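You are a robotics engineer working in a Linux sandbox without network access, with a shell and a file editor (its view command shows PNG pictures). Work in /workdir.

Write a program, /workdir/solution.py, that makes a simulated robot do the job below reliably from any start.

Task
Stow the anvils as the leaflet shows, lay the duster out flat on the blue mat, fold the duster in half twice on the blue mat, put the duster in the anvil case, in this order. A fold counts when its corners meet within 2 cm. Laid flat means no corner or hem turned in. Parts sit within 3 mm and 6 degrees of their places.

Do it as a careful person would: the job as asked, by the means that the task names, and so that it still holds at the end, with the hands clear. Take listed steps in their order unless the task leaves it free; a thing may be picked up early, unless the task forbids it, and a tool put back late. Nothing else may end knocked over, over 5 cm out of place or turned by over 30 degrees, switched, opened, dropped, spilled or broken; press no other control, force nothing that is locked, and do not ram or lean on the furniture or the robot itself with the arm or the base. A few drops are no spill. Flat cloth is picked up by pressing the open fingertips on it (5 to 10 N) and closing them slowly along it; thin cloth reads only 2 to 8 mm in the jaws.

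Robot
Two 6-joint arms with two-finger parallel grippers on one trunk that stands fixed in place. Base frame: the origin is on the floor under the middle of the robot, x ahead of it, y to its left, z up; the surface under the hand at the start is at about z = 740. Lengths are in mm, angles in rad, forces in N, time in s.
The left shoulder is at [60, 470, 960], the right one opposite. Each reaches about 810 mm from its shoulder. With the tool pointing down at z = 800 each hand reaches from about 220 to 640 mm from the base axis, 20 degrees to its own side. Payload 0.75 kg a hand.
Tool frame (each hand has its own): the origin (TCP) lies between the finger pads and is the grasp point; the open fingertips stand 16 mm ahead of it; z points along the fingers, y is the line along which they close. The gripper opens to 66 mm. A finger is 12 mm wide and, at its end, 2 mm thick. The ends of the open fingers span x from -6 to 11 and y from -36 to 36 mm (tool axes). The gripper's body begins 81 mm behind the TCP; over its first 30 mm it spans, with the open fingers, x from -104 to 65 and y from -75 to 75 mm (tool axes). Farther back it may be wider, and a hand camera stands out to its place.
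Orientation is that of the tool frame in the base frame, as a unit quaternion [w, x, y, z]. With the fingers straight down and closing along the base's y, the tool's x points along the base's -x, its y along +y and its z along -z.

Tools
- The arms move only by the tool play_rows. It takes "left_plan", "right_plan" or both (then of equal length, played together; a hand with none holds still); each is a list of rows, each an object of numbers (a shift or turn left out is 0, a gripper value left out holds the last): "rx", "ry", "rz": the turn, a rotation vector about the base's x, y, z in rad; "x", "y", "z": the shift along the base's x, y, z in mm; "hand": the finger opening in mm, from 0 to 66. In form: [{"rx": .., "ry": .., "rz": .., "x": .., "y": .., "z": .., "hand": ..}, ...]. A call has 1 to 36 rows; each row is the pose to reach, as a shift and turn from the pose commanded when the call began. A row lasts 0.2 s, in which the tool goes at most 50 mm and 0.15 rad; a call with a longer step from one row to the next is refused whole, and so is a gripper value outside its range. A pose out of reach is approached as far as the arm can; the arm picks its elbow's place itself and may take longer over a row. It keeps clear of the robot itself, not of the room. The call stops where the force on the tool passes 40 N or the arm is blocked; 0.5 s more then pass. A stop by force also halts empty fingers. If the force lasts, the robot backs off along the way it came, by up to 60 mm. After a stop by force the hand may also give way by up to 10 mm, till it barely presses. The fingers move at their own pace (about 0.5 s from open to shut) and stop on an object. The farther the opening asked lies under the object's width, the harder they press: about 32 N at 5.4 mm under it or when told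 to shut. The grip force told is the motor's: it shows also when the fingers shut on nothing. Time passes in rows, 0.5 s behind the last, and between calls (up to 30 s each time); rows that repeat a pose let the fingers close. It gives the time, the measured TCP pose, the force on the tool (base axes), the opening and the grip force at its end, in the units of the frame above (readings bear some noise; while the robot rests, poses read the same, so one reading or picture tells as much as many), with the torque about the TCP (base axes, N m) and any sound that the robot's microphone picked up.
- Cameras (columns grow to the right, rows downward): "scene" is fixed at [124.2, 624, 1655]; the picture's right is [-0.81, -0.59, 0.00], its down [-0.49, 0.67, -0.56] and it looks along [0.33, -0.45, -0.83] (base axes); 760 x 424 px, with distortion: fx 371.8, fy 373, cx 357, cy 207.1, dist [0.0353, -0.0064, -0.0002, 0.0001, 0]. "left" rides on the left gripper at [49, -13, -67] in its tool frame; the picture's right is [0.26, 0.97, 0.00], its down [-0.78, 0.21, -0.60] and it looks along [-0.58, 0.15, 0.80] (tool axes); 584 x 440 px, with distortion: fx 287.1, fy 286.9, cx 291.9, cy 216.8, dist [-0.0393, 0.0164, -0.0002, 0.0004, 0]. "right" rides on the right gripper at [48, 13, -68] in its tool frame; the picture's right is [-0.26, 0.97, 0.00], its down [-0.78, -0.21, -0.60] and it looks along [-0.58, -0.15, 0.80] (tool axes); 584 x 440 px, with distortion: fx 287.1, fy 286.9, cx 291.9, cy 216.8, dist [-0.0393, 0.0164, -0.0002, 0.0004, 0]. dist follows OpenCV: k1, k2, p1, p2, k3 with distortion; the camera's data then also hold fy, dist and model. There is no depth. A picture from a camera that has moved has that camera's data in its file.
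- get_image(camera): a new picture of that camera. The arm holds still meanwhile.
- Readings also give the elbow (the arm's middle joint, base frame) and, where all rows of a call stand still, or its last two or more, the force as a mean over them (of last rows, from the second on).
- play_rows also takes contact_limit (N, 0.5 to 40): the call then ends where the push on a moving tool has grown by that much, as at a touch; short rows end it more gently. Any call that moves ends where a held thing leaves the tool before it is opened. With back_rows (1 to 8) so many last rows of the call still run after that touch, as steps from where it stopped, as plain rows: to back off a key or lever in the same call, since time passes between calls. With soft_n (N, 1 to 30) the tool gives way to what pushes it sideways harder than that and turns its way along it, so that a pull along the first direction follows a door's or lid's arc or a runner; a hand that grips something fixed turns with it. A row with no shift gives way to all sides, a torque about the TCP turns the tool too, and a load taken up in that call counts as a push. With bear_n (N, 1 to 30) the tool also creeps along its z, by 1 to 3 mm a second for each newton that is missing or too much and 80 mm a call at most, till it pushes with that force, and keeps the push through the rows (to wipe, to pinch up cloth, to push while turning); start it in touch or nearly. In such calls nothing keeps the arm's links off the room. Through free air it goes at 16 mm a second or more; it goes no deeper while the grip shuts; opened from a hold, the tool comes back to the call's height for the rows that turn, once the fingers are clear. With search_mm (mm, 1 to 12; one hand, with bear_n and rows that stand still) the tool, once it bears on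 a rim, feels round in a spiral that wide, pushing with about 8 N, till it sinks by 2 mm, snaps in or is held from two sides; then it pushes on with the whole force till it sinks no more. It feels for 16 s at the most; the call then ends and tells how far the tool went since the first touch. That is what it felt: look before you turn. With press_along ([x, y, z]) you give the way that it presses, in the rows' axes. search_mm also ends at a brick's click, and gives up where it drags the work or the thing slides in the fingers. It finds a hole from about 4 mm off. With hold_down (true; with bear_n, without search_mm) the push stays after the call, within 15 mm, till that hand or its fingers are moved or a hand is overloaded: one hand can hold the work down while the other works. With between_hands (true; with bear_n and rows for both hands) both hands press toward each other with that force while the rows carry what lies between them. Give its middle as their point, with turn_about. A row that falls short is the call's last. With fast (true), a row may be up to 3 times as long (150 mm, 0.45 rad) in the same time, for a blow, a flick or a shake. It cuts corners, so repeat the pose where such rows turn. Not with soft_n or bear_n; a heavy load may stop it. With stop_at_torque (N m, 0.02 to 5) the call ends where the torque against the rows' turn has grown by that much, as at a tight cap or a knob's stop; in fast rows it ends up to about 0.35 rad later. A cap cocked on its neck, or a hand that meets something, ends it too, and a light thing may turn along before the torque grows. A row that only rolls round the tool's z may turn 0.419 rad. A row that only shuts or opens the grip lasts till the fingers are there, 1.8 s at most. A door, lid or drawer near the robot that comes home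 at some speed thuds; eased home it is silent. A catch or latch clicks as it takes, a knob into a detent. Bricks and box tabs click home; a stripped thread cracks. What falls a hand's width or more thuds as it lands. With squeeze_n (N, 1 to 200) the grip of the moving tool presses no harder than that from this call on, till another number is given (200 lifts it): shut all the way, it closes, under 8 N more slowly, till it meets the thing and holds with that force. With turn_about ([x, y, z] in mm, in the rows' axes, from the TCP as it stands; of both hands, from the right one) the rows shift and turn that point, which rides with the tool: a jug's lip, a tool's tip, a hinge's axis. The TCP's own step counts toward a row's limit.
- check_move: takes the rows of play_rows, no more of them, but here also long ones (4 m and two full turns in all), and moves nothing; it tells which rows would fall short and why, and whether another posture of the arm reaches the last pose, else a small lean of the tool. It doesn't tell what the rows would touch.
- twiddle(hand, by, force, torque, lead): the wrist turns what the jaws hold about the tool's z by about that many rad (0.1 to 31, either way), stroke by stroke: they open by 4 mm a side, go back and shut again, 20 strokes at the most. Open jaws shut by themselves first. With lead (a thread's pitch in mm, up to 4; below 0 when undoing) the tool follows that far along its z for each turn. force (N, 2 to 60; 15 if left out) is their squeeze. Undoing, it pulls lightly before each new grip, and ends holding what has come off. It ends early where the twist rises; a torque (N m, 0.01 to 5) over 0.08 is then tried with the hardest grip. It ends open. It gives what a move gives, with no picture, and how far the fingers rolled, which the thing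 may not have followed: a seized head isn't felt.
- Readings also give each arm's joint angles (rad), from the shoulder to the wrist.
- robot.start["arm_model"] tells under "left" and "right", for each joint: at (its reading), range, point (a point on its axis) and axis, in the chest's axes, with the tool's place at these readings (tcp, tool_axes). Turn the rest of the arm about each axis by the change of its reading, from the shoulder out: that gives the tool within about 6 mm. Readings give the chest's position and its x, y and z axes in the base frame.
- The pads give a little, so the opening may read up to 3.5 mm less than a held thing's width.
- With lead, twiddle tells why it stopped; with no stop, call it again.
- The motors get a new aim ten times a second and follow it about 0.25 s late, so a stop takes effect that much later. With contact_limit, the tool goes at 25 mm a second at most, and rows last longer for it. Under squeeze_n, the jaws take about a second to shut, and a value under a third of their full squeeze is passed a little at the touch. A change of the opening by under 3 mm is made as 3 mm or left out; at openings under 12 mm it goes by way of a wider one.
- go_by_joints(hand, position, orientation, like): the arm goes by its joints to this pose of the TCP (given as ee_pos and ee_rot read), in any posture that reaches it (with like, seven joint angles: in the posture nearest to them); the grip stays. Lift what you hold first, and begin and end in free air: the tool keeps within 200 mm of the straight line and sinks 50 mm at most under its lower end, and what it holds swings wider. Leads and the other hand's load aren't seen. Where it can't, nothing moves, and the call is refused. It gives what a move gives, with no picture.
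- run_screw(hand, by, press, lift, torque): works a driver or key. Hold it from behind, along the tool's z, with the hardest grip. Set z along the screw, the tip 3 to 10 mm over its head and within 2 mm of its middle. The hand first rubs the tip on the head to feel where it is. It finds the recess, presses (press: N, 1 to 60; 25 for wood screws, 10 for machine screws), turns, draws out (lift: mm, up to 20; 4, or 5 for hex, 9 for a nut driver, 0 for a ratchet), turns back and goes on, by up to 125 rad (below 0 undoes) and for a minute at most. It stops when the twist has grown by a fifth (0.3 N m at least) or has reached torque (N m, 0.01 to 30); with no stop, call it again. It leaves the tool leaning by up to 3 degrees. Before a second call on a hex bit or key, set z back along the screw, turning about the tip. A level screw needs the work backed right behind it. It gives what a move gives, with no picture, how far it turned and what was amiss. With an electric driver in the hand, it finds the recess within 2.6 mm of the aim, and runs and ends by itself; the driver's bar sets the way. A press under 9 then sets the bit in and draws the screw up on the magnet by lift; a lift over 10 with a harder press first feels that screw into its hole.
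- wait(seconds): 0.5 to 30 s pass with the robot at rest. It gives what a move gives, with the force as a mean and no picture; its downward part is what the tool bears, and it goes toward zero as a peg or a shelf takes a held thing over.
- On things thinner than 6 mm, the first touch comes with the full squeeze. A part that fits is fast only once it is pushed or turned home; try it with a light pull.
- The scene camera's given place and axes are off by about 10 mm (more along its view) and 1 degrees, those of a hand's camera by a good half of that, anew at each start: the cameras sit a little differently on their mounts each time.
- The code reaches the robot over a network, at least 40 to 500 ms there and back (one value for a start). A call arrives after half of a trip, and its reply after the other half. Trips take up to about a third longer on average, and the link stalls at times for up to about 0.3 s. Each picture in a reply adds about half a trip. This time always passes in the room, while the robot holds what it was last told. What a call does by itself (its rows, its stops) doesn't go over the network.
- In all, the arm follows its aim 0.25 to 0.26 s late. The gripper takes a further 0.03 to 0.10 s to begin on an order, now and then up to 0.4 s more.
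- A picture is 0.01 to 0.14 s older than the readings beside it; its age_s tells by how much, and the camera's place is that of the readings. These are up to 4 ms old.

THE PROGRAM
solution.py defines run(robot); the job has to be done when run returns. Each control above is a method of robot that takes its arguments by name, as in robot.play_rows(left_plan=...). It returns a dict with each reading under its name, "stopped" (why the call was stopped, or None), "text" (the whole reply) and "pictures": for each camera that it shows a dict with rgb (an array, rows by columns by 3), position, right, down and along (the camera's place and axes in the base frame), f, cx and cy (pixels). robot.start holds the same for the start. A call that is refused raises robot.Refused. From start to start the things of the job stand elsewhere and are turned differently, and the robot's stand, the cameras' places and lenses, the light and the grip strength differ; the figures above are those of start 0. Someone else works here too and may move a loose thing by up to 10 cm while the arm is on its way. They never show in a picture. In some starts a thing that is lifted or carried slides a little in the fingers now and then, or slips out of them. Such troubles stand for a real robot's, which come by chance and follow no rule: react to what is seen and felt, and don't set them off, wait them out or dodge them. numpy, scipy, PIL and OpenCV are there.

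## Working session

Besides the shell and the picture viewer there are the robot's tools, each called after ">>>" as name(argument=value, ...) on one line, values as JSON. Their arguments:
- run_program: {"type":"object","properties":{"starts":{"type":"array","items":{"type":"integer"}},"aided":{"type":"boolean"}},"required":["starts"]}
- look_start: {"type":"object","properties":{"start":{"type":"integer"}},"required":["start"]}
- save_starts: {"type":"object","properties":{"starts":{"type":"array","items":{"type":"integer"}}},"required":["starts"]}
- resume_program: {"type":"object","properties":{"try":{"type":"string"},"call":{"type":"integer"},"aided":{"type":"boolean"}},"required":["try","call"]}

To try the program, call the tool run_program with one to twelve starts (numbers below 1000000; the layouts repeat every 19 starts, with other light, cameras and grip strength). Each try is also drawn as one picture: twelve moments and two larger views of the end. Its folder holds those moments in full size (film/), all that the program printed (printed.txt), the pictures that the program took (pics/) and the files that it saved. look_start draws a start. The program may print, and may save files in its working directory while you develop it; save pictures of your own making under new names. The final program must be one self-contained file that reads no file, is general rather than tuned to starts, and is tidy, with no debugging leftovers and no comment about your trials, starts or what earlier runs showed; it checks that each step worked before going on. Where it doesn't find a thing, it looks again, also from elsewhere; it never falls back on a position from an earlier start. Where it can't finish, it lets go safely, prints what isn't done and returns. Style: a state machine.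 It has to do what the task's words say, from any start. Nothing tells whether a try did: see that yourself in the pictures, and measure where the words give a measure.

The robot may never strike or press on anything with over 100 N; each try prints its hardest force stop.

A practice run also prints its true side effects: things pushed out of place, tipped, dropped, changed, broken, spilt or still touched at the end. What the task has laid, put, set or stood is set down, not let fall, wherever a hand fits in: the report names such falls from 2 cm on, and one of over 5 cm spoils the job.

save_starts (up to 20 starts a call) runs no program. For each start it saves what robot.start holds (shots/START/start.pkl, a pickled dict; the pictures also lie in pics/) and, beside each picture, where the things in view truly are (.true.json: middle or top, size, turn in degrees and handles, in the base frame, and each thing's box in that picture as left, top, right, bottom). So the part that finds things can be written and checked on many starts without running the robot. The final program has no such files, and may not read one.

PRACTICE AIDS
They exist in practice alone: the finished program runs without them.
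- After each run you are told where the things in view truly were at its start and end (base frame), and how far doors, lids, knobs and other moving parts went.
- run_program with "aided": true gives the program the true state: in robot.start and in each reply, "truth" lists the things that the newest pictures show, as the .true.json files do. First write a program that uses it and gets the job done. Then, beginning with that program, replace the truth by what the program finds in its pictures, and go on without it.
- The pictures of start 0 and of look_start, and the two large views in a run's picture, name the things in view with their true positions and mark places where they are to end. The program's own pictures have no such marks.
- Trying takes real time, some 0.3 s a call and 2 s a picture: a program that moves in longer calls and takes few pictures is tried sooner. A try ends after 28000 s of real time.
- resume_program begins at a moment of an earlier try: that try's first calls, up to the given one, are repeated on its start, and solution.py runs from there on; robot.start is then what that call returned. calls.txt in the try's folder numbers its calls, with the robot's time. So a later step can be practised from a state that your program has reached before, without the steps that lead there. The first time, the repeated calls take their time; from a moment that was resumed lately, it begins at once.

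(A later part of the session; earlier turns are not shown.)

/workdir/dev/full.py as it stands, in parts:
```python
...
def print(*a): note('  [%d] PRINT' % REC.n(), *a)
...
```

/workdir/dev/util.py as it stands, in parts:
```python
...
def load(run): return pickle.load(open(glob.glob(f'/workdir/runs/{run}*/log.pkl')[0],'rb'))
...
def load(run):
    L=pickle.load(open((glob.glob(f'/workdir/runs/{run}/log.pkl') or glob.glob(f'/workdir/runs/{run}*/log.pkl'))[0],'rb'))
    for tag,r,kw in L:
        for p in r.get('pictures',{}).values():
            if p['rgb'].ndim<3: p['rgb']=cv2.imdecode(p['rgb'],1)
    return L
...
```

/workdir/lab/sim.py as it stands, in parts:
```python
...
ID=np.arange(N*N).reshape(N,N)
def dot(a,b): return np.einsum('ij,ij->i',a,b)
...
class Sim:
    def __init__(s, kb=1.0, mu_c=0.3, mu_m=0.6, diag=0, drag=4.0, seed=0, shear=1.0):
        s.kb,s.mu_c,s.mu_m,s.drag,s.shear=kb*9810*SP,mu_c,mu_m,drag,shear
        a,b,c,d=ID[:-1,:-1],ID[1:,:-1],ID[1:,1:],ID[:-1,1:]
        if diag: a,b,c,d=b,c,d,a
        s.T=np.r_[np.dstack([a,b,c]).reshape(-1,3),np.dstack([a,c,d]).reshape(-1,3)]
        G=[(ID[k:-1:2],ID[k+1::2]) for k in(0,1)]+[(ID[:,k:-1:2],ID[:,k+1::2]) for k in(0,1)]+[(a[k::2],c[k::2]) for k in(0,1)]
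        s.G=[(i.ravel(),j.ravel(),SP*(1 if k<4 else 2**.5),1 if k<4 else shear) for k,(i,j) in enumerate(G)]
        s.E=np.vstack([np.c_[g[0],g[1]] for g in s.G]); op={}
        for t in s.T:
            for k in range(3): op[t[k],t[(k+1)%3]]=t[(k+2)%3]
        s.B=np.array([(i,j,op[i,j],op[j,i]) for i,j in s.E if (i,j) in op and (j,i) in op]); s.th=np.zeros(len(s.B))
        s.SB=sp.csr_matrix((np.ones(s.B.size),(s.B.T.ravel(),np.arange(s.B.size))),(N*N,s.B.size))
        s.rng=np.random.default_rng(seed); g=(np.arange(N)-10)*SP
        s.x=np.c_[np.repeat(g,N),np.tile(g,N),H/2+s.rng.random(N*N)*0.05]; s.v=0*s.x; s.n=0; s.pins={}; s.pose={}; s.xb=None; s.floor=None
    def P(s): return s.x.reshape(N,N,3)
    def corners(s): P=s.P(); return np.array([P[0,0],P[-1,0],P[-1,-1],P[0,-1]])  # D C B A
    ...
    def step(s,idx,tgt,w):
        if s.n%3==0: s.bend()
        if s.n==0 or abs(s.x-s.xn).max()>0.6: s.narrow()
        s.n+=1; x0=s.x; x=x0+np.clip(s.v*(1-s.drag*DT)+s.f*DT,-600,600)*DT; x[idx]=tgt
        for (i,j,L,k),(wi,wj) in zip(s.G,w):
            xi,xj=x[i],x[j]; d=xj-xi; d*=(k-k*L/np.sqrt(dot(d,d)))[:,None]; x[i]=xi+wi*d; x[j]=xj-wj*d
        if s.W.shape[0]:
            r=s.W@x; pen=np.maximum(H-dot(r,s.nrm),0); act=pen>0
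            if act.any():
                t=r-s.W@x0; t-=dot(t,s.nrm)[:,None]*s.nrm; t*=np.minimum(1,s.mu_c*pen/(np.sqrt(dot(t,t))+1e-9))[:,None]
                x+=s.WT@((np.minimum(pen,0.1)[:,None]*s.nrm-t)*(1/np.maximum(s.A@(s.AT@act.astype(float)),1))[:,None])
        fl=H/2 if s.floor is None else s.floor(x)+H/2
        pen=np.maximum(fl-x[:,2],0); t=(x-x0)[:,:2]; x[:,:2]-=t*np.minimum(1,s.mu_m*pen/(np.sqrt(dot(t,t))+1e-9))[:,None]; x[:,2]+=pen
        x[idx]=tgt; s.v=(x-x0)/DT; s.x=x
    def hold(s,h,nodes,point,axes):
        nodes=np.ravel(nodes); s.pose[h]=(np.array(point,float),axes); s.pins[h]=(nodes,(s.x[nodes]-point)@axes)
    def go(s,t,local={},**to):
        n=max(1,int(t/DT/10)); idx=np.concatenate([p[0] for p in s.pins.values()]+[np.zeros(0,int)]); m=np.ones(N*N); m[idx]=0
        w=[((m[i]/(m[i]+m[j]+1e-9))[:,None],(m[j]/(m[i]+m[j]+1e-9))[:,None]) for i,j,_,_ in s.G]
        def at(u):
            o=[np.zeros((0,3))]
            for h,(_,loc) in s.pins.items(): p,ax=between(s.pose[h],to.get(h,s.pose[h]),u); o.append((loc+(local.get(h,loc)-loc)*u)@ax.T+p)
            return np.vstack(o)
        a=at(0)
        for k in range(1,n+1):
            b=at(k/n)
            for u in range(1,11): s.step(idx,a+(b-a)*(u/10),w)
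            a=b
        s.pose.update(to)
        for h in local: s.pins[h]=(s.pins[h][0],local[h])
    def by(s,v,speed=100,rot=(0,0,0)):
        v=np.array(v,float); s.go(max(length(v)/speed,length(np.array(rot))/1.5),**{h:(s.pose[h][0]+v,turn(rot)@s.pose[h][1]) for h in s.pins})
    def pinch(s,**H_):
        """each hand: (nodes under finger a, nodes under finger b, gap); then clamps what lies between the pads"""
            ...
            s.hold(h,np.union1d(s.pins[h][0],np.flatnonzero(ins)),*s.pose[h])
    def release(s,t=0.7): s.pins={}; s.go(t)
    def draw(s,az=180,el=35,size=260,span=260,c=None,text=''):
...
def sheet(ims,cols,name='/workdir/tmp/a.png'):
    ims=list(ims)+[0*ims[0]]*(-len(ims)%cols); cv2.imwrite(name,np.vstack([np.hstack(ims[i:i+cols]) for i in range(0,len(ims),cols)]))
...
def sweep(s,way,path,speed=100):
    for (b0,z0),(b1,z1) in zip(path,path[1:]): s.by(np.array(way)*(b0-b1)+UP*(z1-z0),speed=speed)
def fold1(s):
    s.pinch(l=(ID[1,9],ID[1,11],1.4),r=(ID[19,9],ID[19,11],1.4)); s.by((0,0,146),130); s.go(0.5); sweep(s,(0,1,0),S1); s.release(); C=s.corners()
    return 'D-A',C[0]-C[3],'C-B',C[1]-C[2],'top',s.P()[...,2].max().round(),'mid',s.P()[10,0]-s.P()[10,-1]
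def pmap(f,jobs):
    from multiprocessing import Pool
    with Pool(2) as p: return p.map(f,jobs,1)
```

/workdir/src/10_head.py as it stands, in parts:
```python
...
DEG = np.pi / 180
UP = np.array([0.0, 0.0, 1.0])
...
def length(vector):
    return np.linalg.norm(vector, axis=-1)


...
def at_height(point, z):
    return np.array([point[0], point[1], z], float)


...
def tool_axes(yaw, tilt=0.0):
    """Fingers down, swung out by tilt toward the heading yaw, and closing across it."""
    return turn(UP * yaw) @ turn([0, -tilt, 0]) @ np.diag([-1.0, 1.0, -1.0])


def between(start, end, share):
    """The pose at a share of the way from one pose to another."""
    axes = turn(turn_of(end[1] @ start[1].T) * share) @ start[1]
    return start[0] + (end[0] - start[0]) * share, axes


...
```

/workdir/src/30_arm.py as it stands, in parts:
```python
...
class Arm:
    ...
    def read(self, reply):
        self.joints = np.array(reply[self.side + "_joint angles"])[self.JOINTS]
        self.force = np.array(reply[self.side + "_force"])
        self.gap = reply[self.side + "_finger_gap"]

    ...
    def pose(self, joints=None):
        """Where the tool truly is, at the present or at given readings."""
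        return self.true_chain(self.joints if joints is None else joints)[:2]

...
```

View /workdir/tmp/a.png

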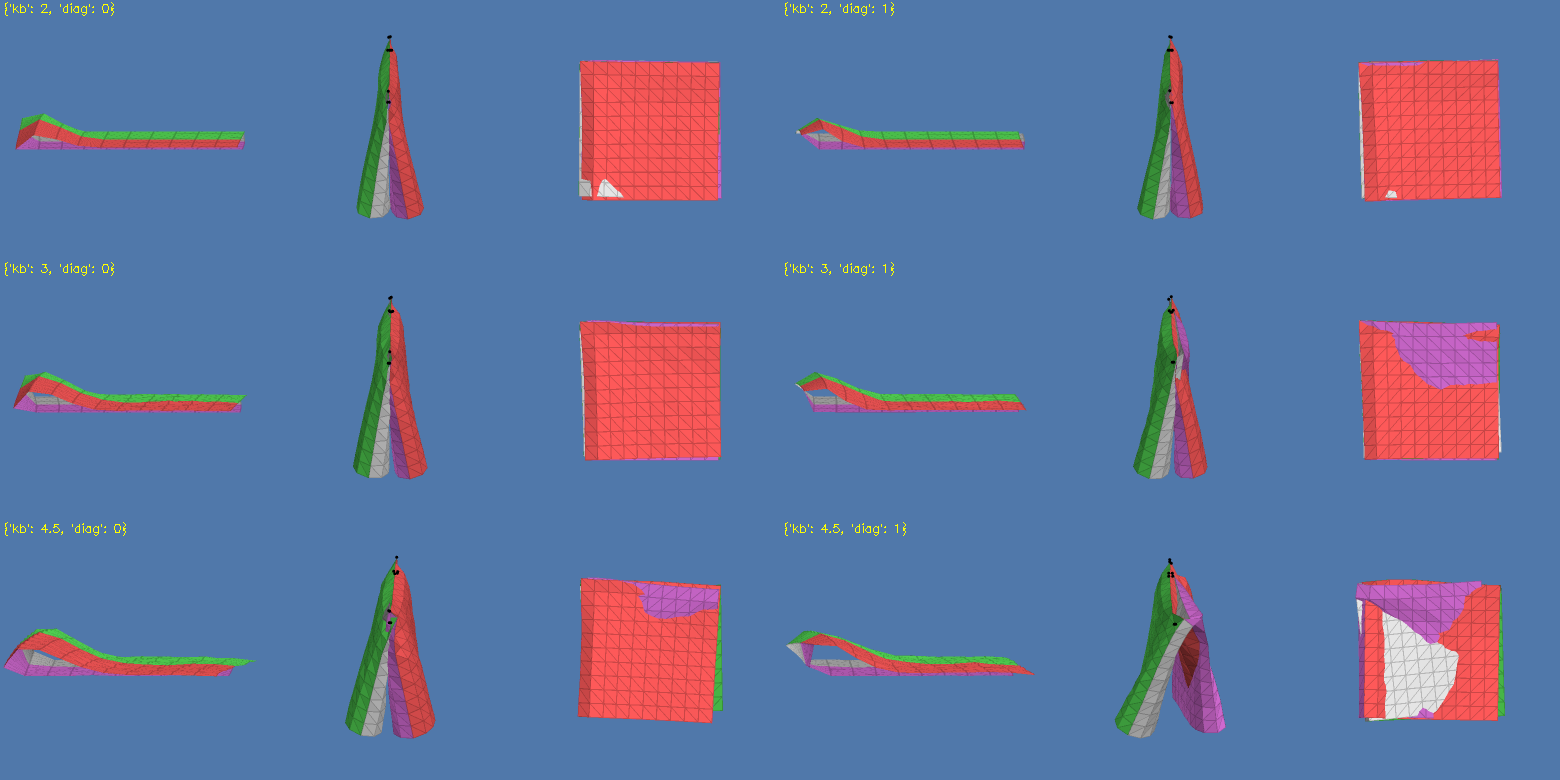

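```bash
cd /workdir/lab && python - <<'E'
s=open('sim.py').read()
s=s.replace("        if s.W.shape[0]:\n","        for _ in range(3*(s.W.shape[0]>0)):\n            x[idx]=tgt\n")
s=s.replace("np.minimum(pen,0.1)","np.minimum(pen,0.15)")
open('sim.py','w').write(s)
E
cat > t1.py <<'E'
from sim import *
def f(a):
    k,row,hem=a
    t=time.time(); s=Sim(**k); r=fold1(s); ims=[]; P=s.P()
    s.pinch(l=(ID[9,row],ID[11,row],1.4),r=(ID[9,hem],ID[11,hem],4.2)); s.by((0,0,140),130); s.go(0.7); C=s.corners(); r+=('\n  hang',C[3]-C[2],C[0]-C[1],'M',*(s.P()[[0,20],10]-s.pose['l'][0]))
    ims.append(s.draw(90,25,text=f'{k["shear"]} {k["diag"]} {row}')); sweep(s,(1,0,0),S2); s.release(); C=s.corners(); ims.append(s.draw(180,89))
    print(a,*r,'DCB-A',*(C[:3]-C[3])[:,:2],round(time.time()-t)); return ims
sheet(sum(pmap(f,[(dict(kb=2.3,diag=d,shear=sh),row,[0,20]) for sh,d in((1,0),(1,1),(0.02,0),(0.003,0)) for row in(9,8,7)]),[]),6)
E
timeout 550 python t1.py | sed 's/\. / /g; s/\.\]/]/g; s/  */ /g'
```

```text
({'kb': 2.3, 'diag': 0, 'shear': 1}, 8, [0, 20]) D-A [1 0 1] C-B [-0 0 1] top 16.0 mid [0 1 1] 
 hang [-1 -1 0] [-19 -1 -1] M [ -25 15 -124] [ 22 17 -123] DCB-A [ 6 -5] [-4 10] [-4 14] 14
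({'kb': 2.3, 'diag': 1, 'shear': 1}, 9, [0, 20]) D-A [0 0 1] C-B [-1 0 1] top 16.0 mid [-0 1 1] 
 hang [-1 -1 -1] [-20 0 2] M [ -26 2 -122] [ 24 13 -123] DCB-A [5 0] [3 4] [2 5] 14
({'kb': 2.3, 'diag': 1, 'shear': 1}, 7, [0, 20]) D-A [0 0 1] C-B [-1 0 1] top 16.0 mid [-0 1 1] 
 hang [-21 1 -2] [-27 -8 5] M [-52 -69 -97] [ 66 8 -112] DCB-A [ 3 10] [ 3 20] [ 5 20] 14
({'kb': 2.3, 'diag': 0, 'shear': 0.02}, 8, [0, 20]) D-A [1 0 1] C-B [ 5 -12 0] top 17.0 mid [ 3 14 1] 
 hang [-63 10 -1] [-46 5 0] M [ -24 -3 -136] [ 48 -15 -131] DCB-A [19 34] [ 6 39] [-0 2] 16
({'kb': 2.3, 'diag': 0, 'shear': 0.02}, 7, [0, 20]) D-A [1 0 1] C-B [ 5 -12 0] top 17.0 mid [ 3 14 1] 
 hang [-74 14 -1] [-48 20 -1] M [ -37 -1 -139] [ 69 -30 -127] DCB-A [20 31] [10 48] [-0 14] 16
({'kb': 2.3, 'diag': 0, 'shear': 0.003}, 8, [0, 20]) D-A [14 -6 1] C-B [ 16 -17 0] top 14.0 mid [14 -6 1] 
 hang [-77 -17 17] [-39 43 -0] M [ -28 -23 -139] [ 46 -63 -117] DCB-A [-17 66] [ 2 19] [1 5] 17
({'kb': 2.3, 'diag': 0, 'shear': 1}, 9, [0, 20]) D-A [1 0 1] C-B [-0 0 1] top 16.0 mid [0 1 1] 
 hang [-1 -1 0] [-19 1 -1] M [ -21 13 -123] [ 19 5 -123] DCB-A [ 6 -3] [-0 5] [-1 11] 14
({'kb': 2.3, 'diag': 0, 'shear': 1}, 7, [0, 20]) D-A [1 0 1] C-B [-0 0 1] top 16.0 mid [0 1 1] 
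 hang [-20 1 1] [-29 10 -4] M [-86 -56 -80] [ 75 -46 -97] DCB-A [ 2 -0] [ 5 26] [ 5 23] 14
({'kb': 2.3, 'diag': 1, 'shear': 1}, 8, [0, 20]) D-A [0 0 1] C-B [-1 0 1] top 16.0 mid [-0 1 1] 
 hang [-1 2 -1] [-22 -1 2] M [ -23 17 -123] [ 23 16 -124] DCB-A [ 4 -0] [2 5] [3 4] 15
({'kb': 2.3, 'diag': 0, 'shear': 0.02}, 9, [0, 20]) D-A [1 0 1] C-B [ 5 -12 0] top 17.0 mid [ 3 14 1] 
 hang [-36 -1 2] [-28 3 -0] M [ -12 -7 -133] [ 30 -7 -128] DCB-A [-2 33] [10 34] [7 6] 17
({'kb': 2.3, 'diag': 0, 'shear': 0.003}, 9, [0, 20]) D-A [14 -6 1] C-B [ 16 -17 0] top 14.0 mid [14 -6 1] 
 hang [-61 -21 6] [-53 10 2] M [ -17 -19 -134] [ 73 -22 -110] DCB-A [ 6 32] [ 5 -4] [ 7 -7] 17
({'kb': 2.3, 'diag': 0, 'shear': 0.003}, 7, [0, 20]) D-A [14 -6 1] C-B [ 16 -17 0] top 14.0 mid [14 -6 1] 
 hang [-89 -9 18] [-59 36 4] M [ -51 -9 -139] [ 70 -20 -122] DCB-A [19 54] [24 65] [90 31] 17
```

View /workdir/tmp/a.png

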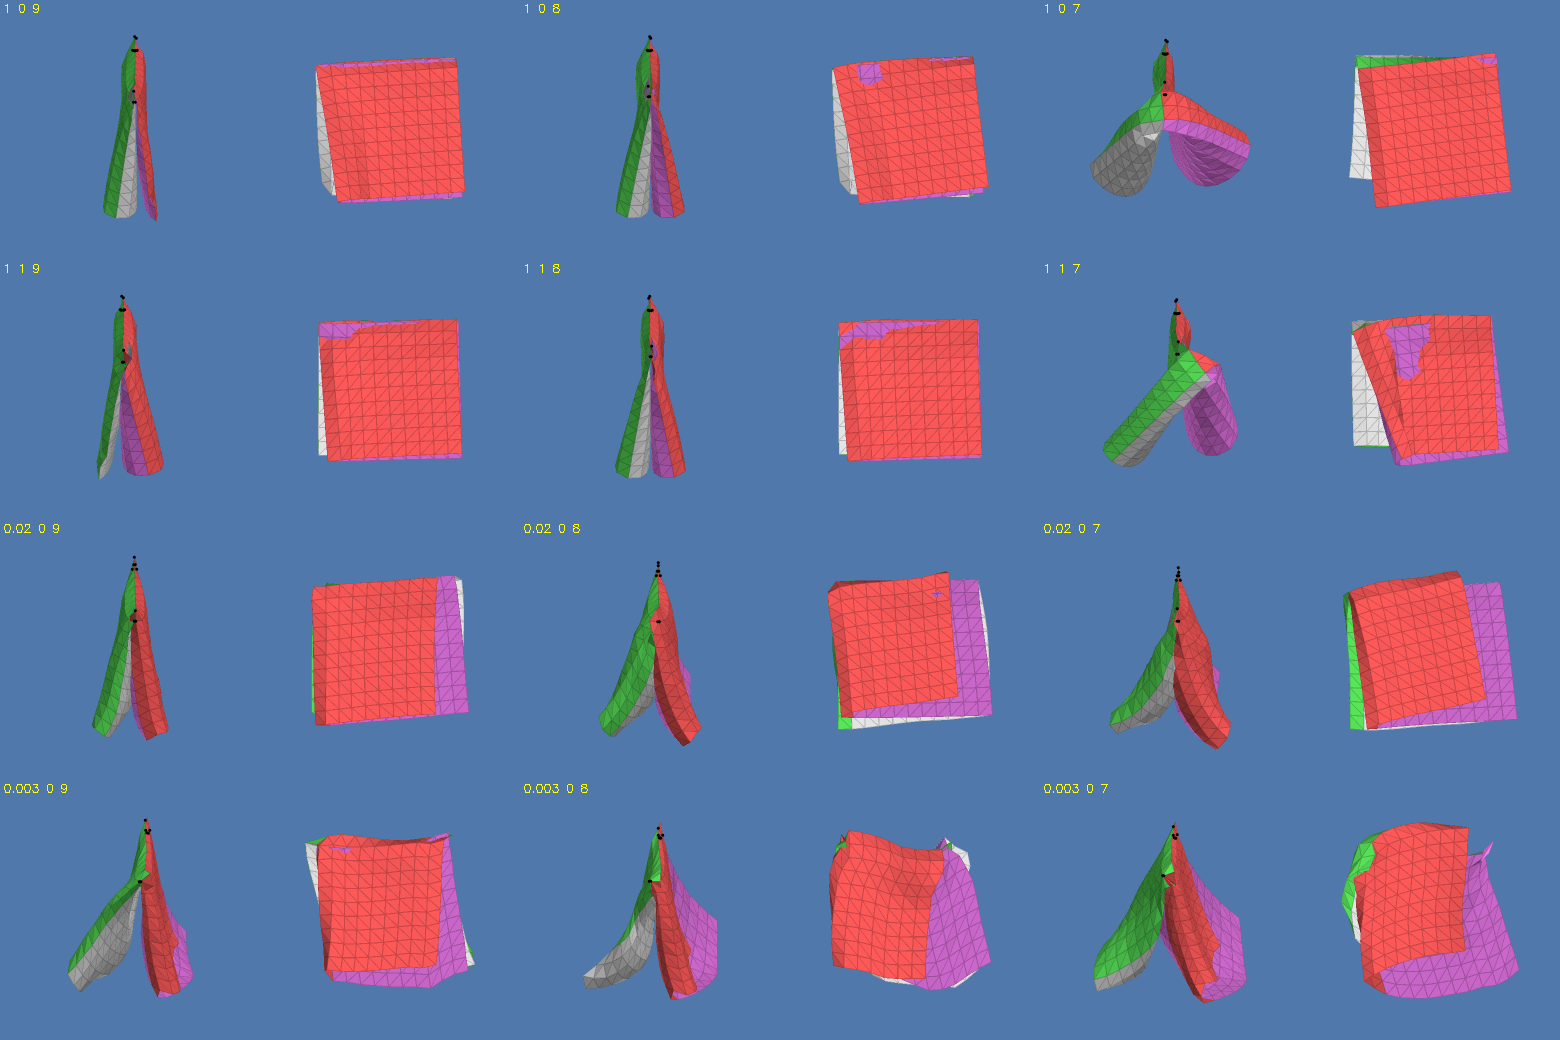

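```bash
cd /workdir/lab && python - <<'E'
s=open('sim.py').read()
s=s.replace("s.xb=None; s.floor=None","""s.xb=None; s.floor=None; s.fing={}
        s.S=sp.vstack([sp.identity(N*N)]+[sp.csr_matrix((np.tile([u,1-u],len(s.E)),s.E.ravel(),np.arange(len(s.E)+1)*2),(len(s.E),N*N)) for u in(.2,.4,.6,.8)]).tocsr()""")
s=s.replace("        fl=H/2 if","""        for S,ST,A,AT,p,ax,vel in s.fing.values():
            q=S@x; o=(q-p-vel*(s.n-s.n0))@ax; D=np.c_[abs(o[:,0])-7+0.15*o[:,2],-o[:,1],o[:,1]-2+0.35*o[:,2],o[:,2]]; k=D.argmax(1); pen=np.maximum(H/2-D.max(1),0); act=pen>0
            if act.any():
                n=np.array([[1,0,.15],[0,-1,0],[0,.94,.33],[0,0,1.]])[k]; n[:,0]*=np.sign(o[:,0]); n=n@ax.T; t=q-S@x0-vel; t-=dot(t,n)[:,None]*n; t*=np.minimum(1,1.0*pen/(np.sqrt(dot(t,t))+1e-9))[:,None]
                x+=ST@((np.minimum(pen,0.3)[:,None]*n-t)*(1/np.maximum(A@(AT@act.astype(float)),0.6))[:,None])
        fl=H/2 if""")
s=s.replace("def go(s,t,local={},**to):","def go(s,t,local={},fing=None,**to):")
s=s.replace("            b=at(k/n)\n","""            b=at(k/n); s.fing={}; s.n0=s.n
            if fing:
                Q=s.S@s.x
                for sg in(1,-1):
                    pp=[]
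                    for u in((k-1)/n,k/n): p,ax=between(*fing,u); pp.append(p+sg*ax[:,1]*(fing[0][2]+(fing[1][2]-fing[0][2])*u)/2)
                    ax=ax*[1,sg,1]; o=(Q-pp[0])@ax; S=s.S[np.flatnonzero((abs(o[:,0])<20)&(o[:,1]>-6)&(o[:,1]<25)&(o[:,2]<6))]
                    if S.shape[0]: ST=S.T.tocsr(); s.fing[sg]=(S,ST,S,ST,pp[0],ax,(pp[1]-pp[0])/10)
""")
s=s.replace("    def release(s,","""    def clamp(s,h,p,ax,gap=50,end=6):
        s.go(0.6,fing=((p+UP*40,ax,gap),(p,ax,gap))); s.go(0.4,fing=((p,ax,gap),(p,ax,end)))
        o=(s.x-p)@ax; n=np.flatnonzero((abs(o[:,0])<9-0.15*o[:,2])&(abs(o[:,1])<end/2+1)&(o[:,2]<0)); s.hold(h,n,p,ax); return [(int(i//N),int(i%N)) for i in n]
    def release(s,""")
s+='''
def first(**k):
    f='/workdir/lab/c_%s.pkl'%'_'.join(f'{a}{b}' for a,b in k.items()); s=Sim(**k)
    if os.path.exists(f): s.x,s.th=pickle.load(open(f,'rb'))
    else: fold1(s); pickle.dump((s.x,s.th),open(f,'wb'))
    return s
def say(*a):
    import re; print(re.sub(r' +',' ',re.sub(r'\\.(?=[ \\]])','',' '.join(map(str,a)))).replace('[ ','['),flush=True)
def result(s): C=s.corners(); return ('DCB-A',*(C[:3]-C[3])[:,:2],'MAX',round(cdist(C,C).max()),'M',(s.P()[0,10]-s.P()[20,10])[:2])
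'''
open('sim.py','w').write(s)
E
cat > t2.py <<'E'
from sim import *
def f(a):
    d,h,r,dy=a; s=first(kb=2.3,diag=d); ims=[]
    s.pinch(r=(ID[9,[0,20]],ID[11,[0,20]],4.2)); s.by((0,dy,h),100); s.go(0.3); V=s.P()[10,10].copy(); ims.append(s.draw(120,30,text=a,span=300))
    n=s.clamp('l',at_height(V,7)-(0,r,0),tool_axes(-np.pi/2,29*DEG)); ims.append(s.draw(120,30,span=300))
    pl,pr=s.pose['l'],s.pose['r']; L=length(pl[0]-UP*7-pr[0]); s.go(0.8,l=(pl[0]+UP*h,pl[1]),r=(np.array([pr[0][0],pl[0][1]-L,h]),pr[1]))
    s.by((0,0,140-h),130); s.go(0.5); ims.append(s.draw(90,25)); M=s.P()[[0,20],10]-s.pose['l'][0]
    sweep(s,(1,0,0),S2); s.release(); ims.append(s.draw(180,89)); say(a,n,*M,*result(s)); return ims
sheet([cv2.resize(i,(200,200),interpolation=cv2.INTER_AREA) for i in sum(pmap(f,[(d,h,r,dy) for h,r,dy in((40,30,5),(70,30,18),(70,18,18),(100,25,40),(70,45,18)) for d in(0,1)]),[])],8)
E
timeout 550 python t2.py
```

```text
(0, 40, 30, 5) [(10, 8), (10, 12)] [-30 19 -130] [26 20 -129] DCB-A [5 -1] [2 9] [-2 12] MAX 15 M [-11 -15]
(1, 40, 30, 5) [(10, 8), (10, 12)] [-27 18 -132] [30 15 -133] DCB-A [3 1] [2 12] [2 11] MAX 12 M [-13 -17]
(0, 70, 30, 18) [(9, 8), (9, 12), (10, 8), (10, 12), (11, 8), (11, 12)] [-60 9 -106] [63 17 -104] DCB-A [4 -1] [9 26] [7 29] MAX 30 M [-37 -27]
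(1, 70, 30, 18) [(9, 8), (9, 12), (10, 8), (10, 9), (10, 12), (11, 8), (11, 12)] [-68 18 -98] [44 16 -109] DCB-A [2 1] [7 23] [5 19] MAX 24 M [-28 -20]
(0, 70, 18, 18) [] [-80 -77 -146] [83 -72 -146] DCB-A [8 -2] [-27 43] [-18 25] MAX 56 M [-32 -55]
(1, 70, 18, 18) [(9, 11), (10, 9), (10, 11), (11, 9), (11, 11)] [-60 7 -108] [21 16 -118] DCB-A [4 0] [6 12] [5 12] MAX 14 M [-18 -16]
(0, 100, 25, 40) [(7, 9), (7, 10), (7, 11), (8, 9), (8, 10), (8, 11), (10, 8), (10, 9), (11, 9), (11, 10), (11, 11), (12, 9), (12, 10), (12, 11)] [-36 -2 -83] [38 30 -83] DCB-A [-0 3] [7 9] [0 18] MAX 18 M [-16 -8]
(1, 100, 25, 40) [(8, 9), (8, 10), (8, 11), (9, 9), (9, 10), (9, 11), (12, 9), (12, 11), (13, 9), (13, 11)] [-7 31 -95] [1 34 -86] DCB-A [8 -3] [15 24] [14 25] MAX 29 M [-42 -26]
(0, 70, 45, 18) [(8, 7), (8, 13), (9, 7), (9, 8), (9, 13), (10, 7), (10, 8), (10, 12), (10, 13), (11, 7), (11, 8), (11, 13)] [-13 32 -106] [39 28 -104] DCB-A [2 1] [7 22] [5 23] MAX 24 M [-29 -18]
(1, 70, 45, 18) [(9, 7), (9, 8), (9, 13), (10, 7), (10, 8), (10, 12), (10, 13), (11, 7), (11, 8), (11, 13)] [-32 24 -110] [40 11 -108] DCB-A [4 -3] [5 5] [-1 4] MAX 9 M [-5 -2]
```

View /workdir/tmp/a.png

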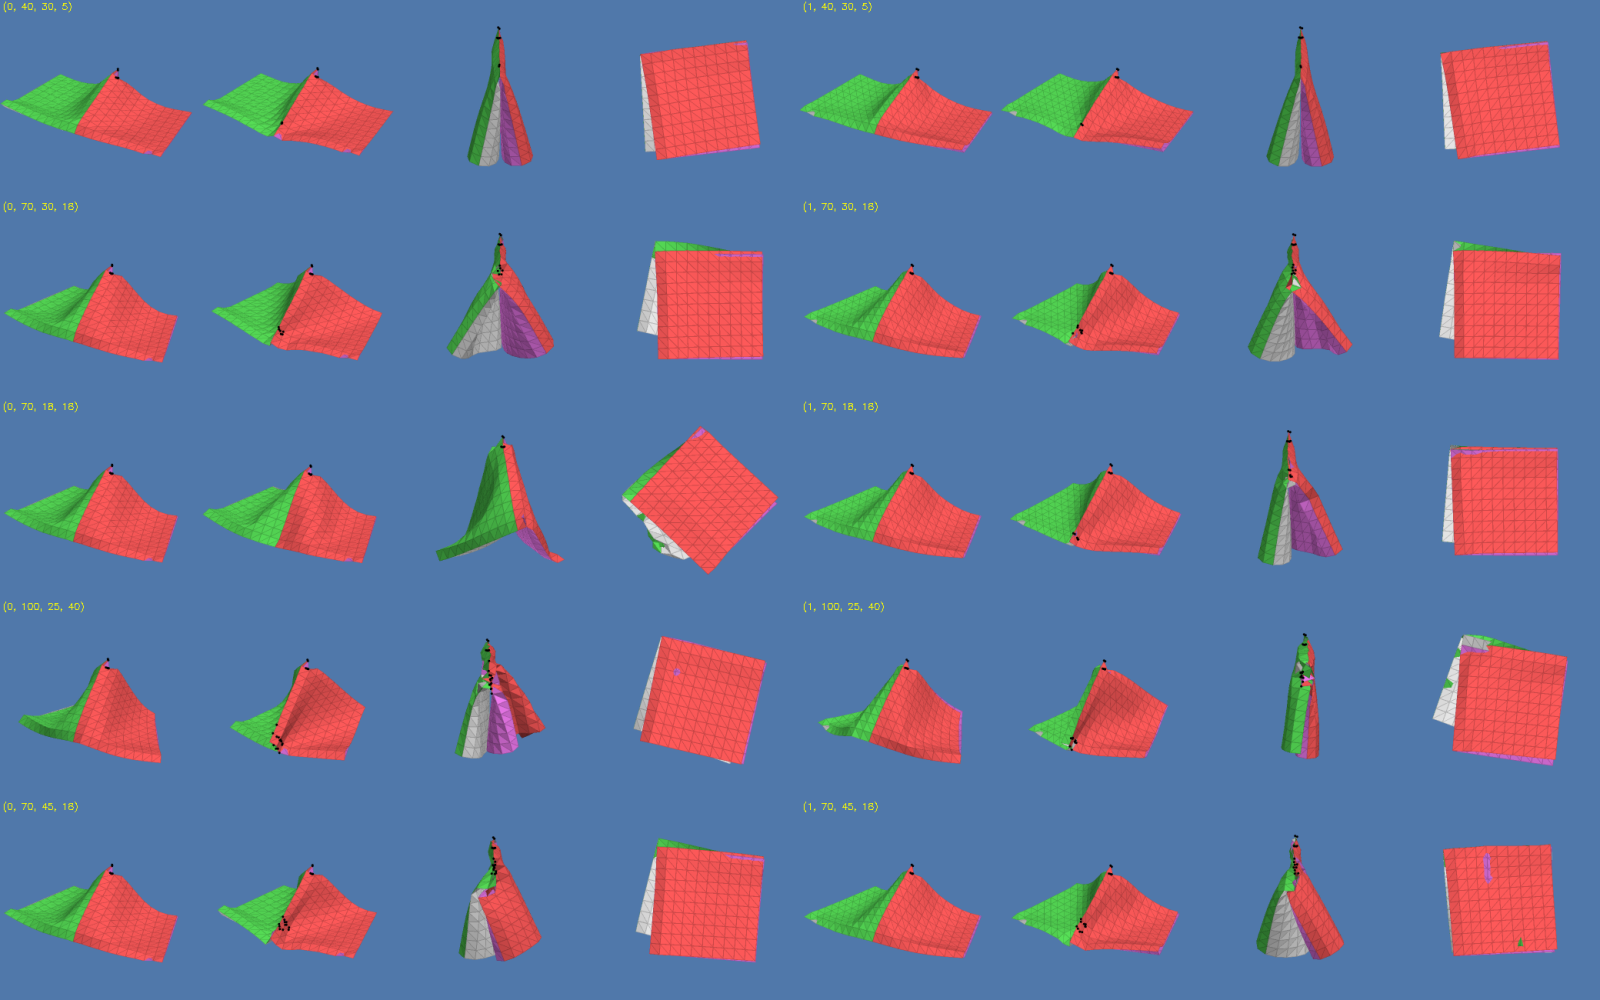

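```bash
cd /workdir/lab && cat > t3.py <<'E'
from sim import *
def f(a):
    d,row,mode=a; s=first(kb=2.3,diag=d); ims=[]; M0=s.P()[[0,20],10].copy()
    y=s.P()[10,row,1]; low=11+abs(s.P()[10,11:,1]-y).argmin()
    s.hold('m',ID[9:12,low],np.zeros(3),np.eye(3)); l=s.pins['m'][1].copy(); l[:,2]=0.6; s.go(0.1,local={'m':l})
    s.pinch(l=(ID[9,row],ID[11,row],1.4),r=(ID[9,[0,20]],ID[11,[0,20]],4.2)); del s.pins['m']; o=[low,*(s.P()[[0,20],10]-M0),round(s.x[:,2].max())]; ims.append(s.draw(120,30,text=a,span=300))
    if mode:
        s.by((0,0,mode)); s.go(0.2); p=s.pose['l'][0]; s.by((0,0,-mode+14)); del s.pins['l']; s.go(0.4); ims[0]=s.draw(120,30,text=a,span=300)
        o+=[len(s.clamp('l',at_height(p,7),tool_axes(-np.pi/2,29*DEG)))]; s.by((0,0,126),130)
    else: s.by((0,0,140),130)
    s.go(0.5); ims.append(s.draw(90,25)); M=s.P()[[0,20],10]-s.pose['l'][0]
    sweep(s,(1,0,0),S2); s.release(); ims.append(s.draw(180,89)); say(a,*o,'hang',*M,*result(s)); return ims
sheet([cv2.resize(i,(180,180),interpolation=cv2.INTER_AREA) for i in sum(pmap(f,[(d,row,m) for m in(0,50) for d in(0,1) for row in(9,8,7)]),[])],9)
E
timeout 550 python t3.py | sort
```

```text
(0, 7, 0) 13 [6 -41 28] [-12 -38 30] 41 hang [-87 -53 -81] [77 -49 -94] DCB-A [1 -0] [2 29] [4 25] MAX 29 M [-29 -26]
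(0, 7, 50) 13 [6 -41 28] [-12 -38 30] 41 2 hang [-29 9 -132] [36 7 -130] DCB-A [5 -3] [3 -1] [-2 7] MAX 12 M [-2 -10]
(0, 8, 0) 12 [10 -4 0] [-21 -57 31] 41 hang [-30 22 -123] [22 15 -124] DCB-A [6 -6] [-2 4] [-1 6] MAX 14 M [-5 -15]
(0, 8, 50) 12 [10 -4 0] [-21 -57 31] 41 11 hang [-24 20 -113] [21 22 -113] DCB-A [6 -2] [-0 -0] [-1 6] MAX 11 M [-13 2]
(0, 9, 0) 11 [10 -20 22] [-13 -3 4] 31 hang [-25 4 -123] [25 4 -122] DCB-A [6 -3] [1 5] [-2 9] MAX 14 M [-6 -12]
(0, 9, 50) 11 [10 -20 22] [-13 -3 4] 31 9 hang [-24 9 -112] [22 9 -112] DCB-A [8 -4] [1 1] [-1 5] MAX 13 M [-2 -12]
(1, 7, 0) 13 [12 -38 29] [-6 -33 34] 39 hang [-74 -36 -100] [86 -21 -98] DCB-A [1 12] [3 18] [3 9] MAX 18 M [-21 6]
(1, 7, 50) 13 [12 -38 29] [-6 -33 34] 39 4 hang [-27 13 -130] [18 12 -132] DCB-A [3 -1] [-0 2] [-0 3] MAX 5 M [-1 -11]
(1, 8, 0) 12 [21 -53 33] [-7 -8 14] 43 hang [-22 16 -123] [28 14 -124] DCB-A [3 1] [1 2] [1 3] MAX 4 M [-3 -7]
(1, 8, 50) 12 [21 -53 33] [-7 -8 14] 43 11 hang [-21 22 -112] [22 22 -112] DCB-A [5 0] [2 5] [2 5] MAX 6 M [-5 -10]
(1, 9, 0) 11 [25 -37 47] [-11 -1 0] 57 hang [-26 0 -122] [20 14 -123] DCB-A [5 -1] [0 7] [1 7] MAX 10 M [-7 -12]
(1, 9, 50) 11 [25 -37 47] [-11 -1 0] 57 8 hang [-25 10 -110] [17 11 -112] DCB-A [6 -4] [2 12] [2 14] MAX 19 M [-15 -20]
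```

View /workdir/tmp/a.png

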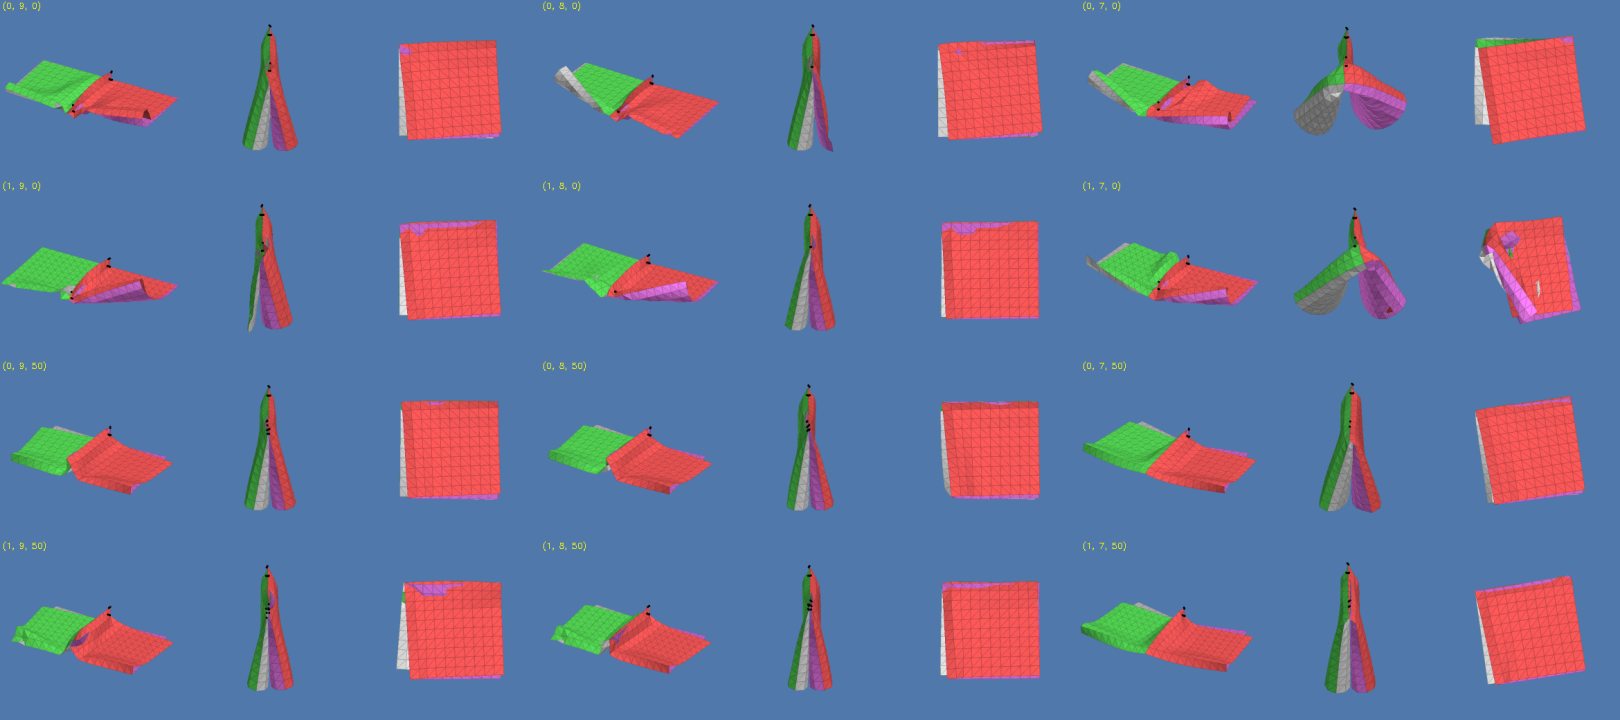

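```bash
cd /workdir/lab && cat > t4.py <<'E'
from sim import *
LA,RA=tool_axes(-np.pi/2,29*DEG),tool_axes(np.pi/2,27*DEG)
def f(a):
    kb,d,row,hem,h,mode=a; s=first(kb=kb,diag=d,mu_c=0.6,mu_m=0.9); ims=[]; C=s.corners(); o=[(C[0]-C[3])[:2],(C[1]-C[2])[:2]]
    y=s.P()[10,row,1]; low=11+abs(s.P()[10,11:,1]-y).argmin(); yc,yh=s.P()[10,:,1].max(),s.P()[10,:,1].min()
    s.hold('m',np.r_[ID[9:12,low],ID[9:12,20]] if hem==[0] else ID[9:12,low],np.zeros(3),np.eye(3)); l=s.pins['m'][1].copy(); l[:,2]=0.6; s.go(0.1,local={'m':l})
    s.pinch(l=(ID[9,row],ID[11,row],1.4),r=(ID[9,hem],ID[11,hem],4.2 if len(hem)>1 else 1.4)); del s.pins['m']; x=s.pose['l'][0][0]
    both=lambda n:(sum(j<10 for i,j in n),sum(j>10 for i,j in n))
    s.by((0,0,h)); s.go(0.2); s.by((0,0,20-h)); del s.pins['l']; s.go(0.3); ims.append(s.draw(-60,20,text=a,span=300))
    o+=[both(s.clamp('l',np.array([x,yc-20,7]),LA))]
    if mode: s.by((0,0,h-20)); s.go(0.2); s.by((0,0,20-h))
    del s.pins['r']; s.go(0.3); ims.append(s.draw(-60,20,span=300)); o+=[both(s.clamp('r',np.array([x,yh+18,7]),RA))]; s.by((0,0,126),130)
    s.go(0.5); ims.append(s.draw(90,25)); M=s.P()[[0,20],10]-s.pose['l'][0]
    sweep(s,(1,0,0),((230,133),(155,100),(105,64),(55,26),(25,12),(0,9))); s.release(); ims.append(s.draw(180,89)); say(a,*o,*result(s)); return ims
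sheet([cv2.resize(i,(170,170),interpolation=cv2.INTER_AREA) for i in sum(pmap(f,[(1.8,d,row,hem,h,m) for h,m in((50,0),(80,0),(80,1)) for d,row,hem in((0,7,[0]),(1,8,[0]),(1,7,[0,20]),(0,8,[20]))]),[])],8)
E
timeout 550 python t4.py | sort
```

```text
(1.8, 0, 7, [0], 50, 0) [2 -1] [-0 2] (2, 0) (4, 0) DCB-A [74 -81] [70 -84] [58 -2] MAX 110 M [0 -7]
(1.8, 0, 7, [0], 80, 0) [2 -1] [-0 2] (0, 0) (2, 0) DCB-A [144 92] [96 42] [149 94] MAX 176 M [-4 -157]
(1.8, 0, 7, [0], 80, 1) [2 -1] [-0 2] (0, 0) (9, 0) DCB-A [143 69] [190 60] [150 94] MAX 199 M [-39 -82]
(1.8, 0, 8, [20], 50, 0) [2 -1] [-0 2] (4, 2) (4, 6) DCB-A [2 0] [13 -5] [1 6] MAX 16 M [-5 -2]
(1.8, 0, 8, [20], 80, 0) [2 -1] [-0 2] (2, 1) (9, 8) DCB-A [-15 10] [31 -3] [-1 14] MAX 47 M [-84 32]
(1.8, 0, 8, [20], 80, 1) [2 -1] [-0 2] (2, 1) (1, 2) DCB-A [-58 70] [86 -36] [5 26] MAX 178 M [-53 61]
(1.8, 1, 7, [0, 20], 50, 0) [-1 2] [-3 -1] (1, 0) (2, 4) DCB-A [11 3] [-21 26] [-2 12] MAX 40 M [-5 -22]
(1.8, 1, 7, [0, 20], 80, 0) [-1 2] [-3 -1] (5, 4) (10, 8) DCB-A [2 1] [-8 6] [-12 9] MAX 16 M [2 -10]
(1.8, 1, 7, [0, 20], 80, 1) [-1 2] [-3 -1] (5, 4) (7, 10) DCB-A [1 2] [-11 8] [-0 0] MAX 14 M [1 -1]
(1.8, 1, 8, [0], 50, 0) [-1 2] [-3 -1] (0, 0) (0, 0) DCB-A [4 -4] [276 -12] [278 2] MAX 278 M [-280 7]
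(1.8, 1, 8, [0], 80, 0) [-1 2] [-3 -1] (2, 2) (3, 0) DCB-A [5 -3] [4 3] [-21 66] MAX 74 M [-11 -13]
(1.8, 1, 8, [0], 80, 1) [-1 2] [-3 -1] (2, 2) (6, 0) DCB-A [53 -47] [55 -47] [-23 118] MAX 182 M [-6 -4]
```

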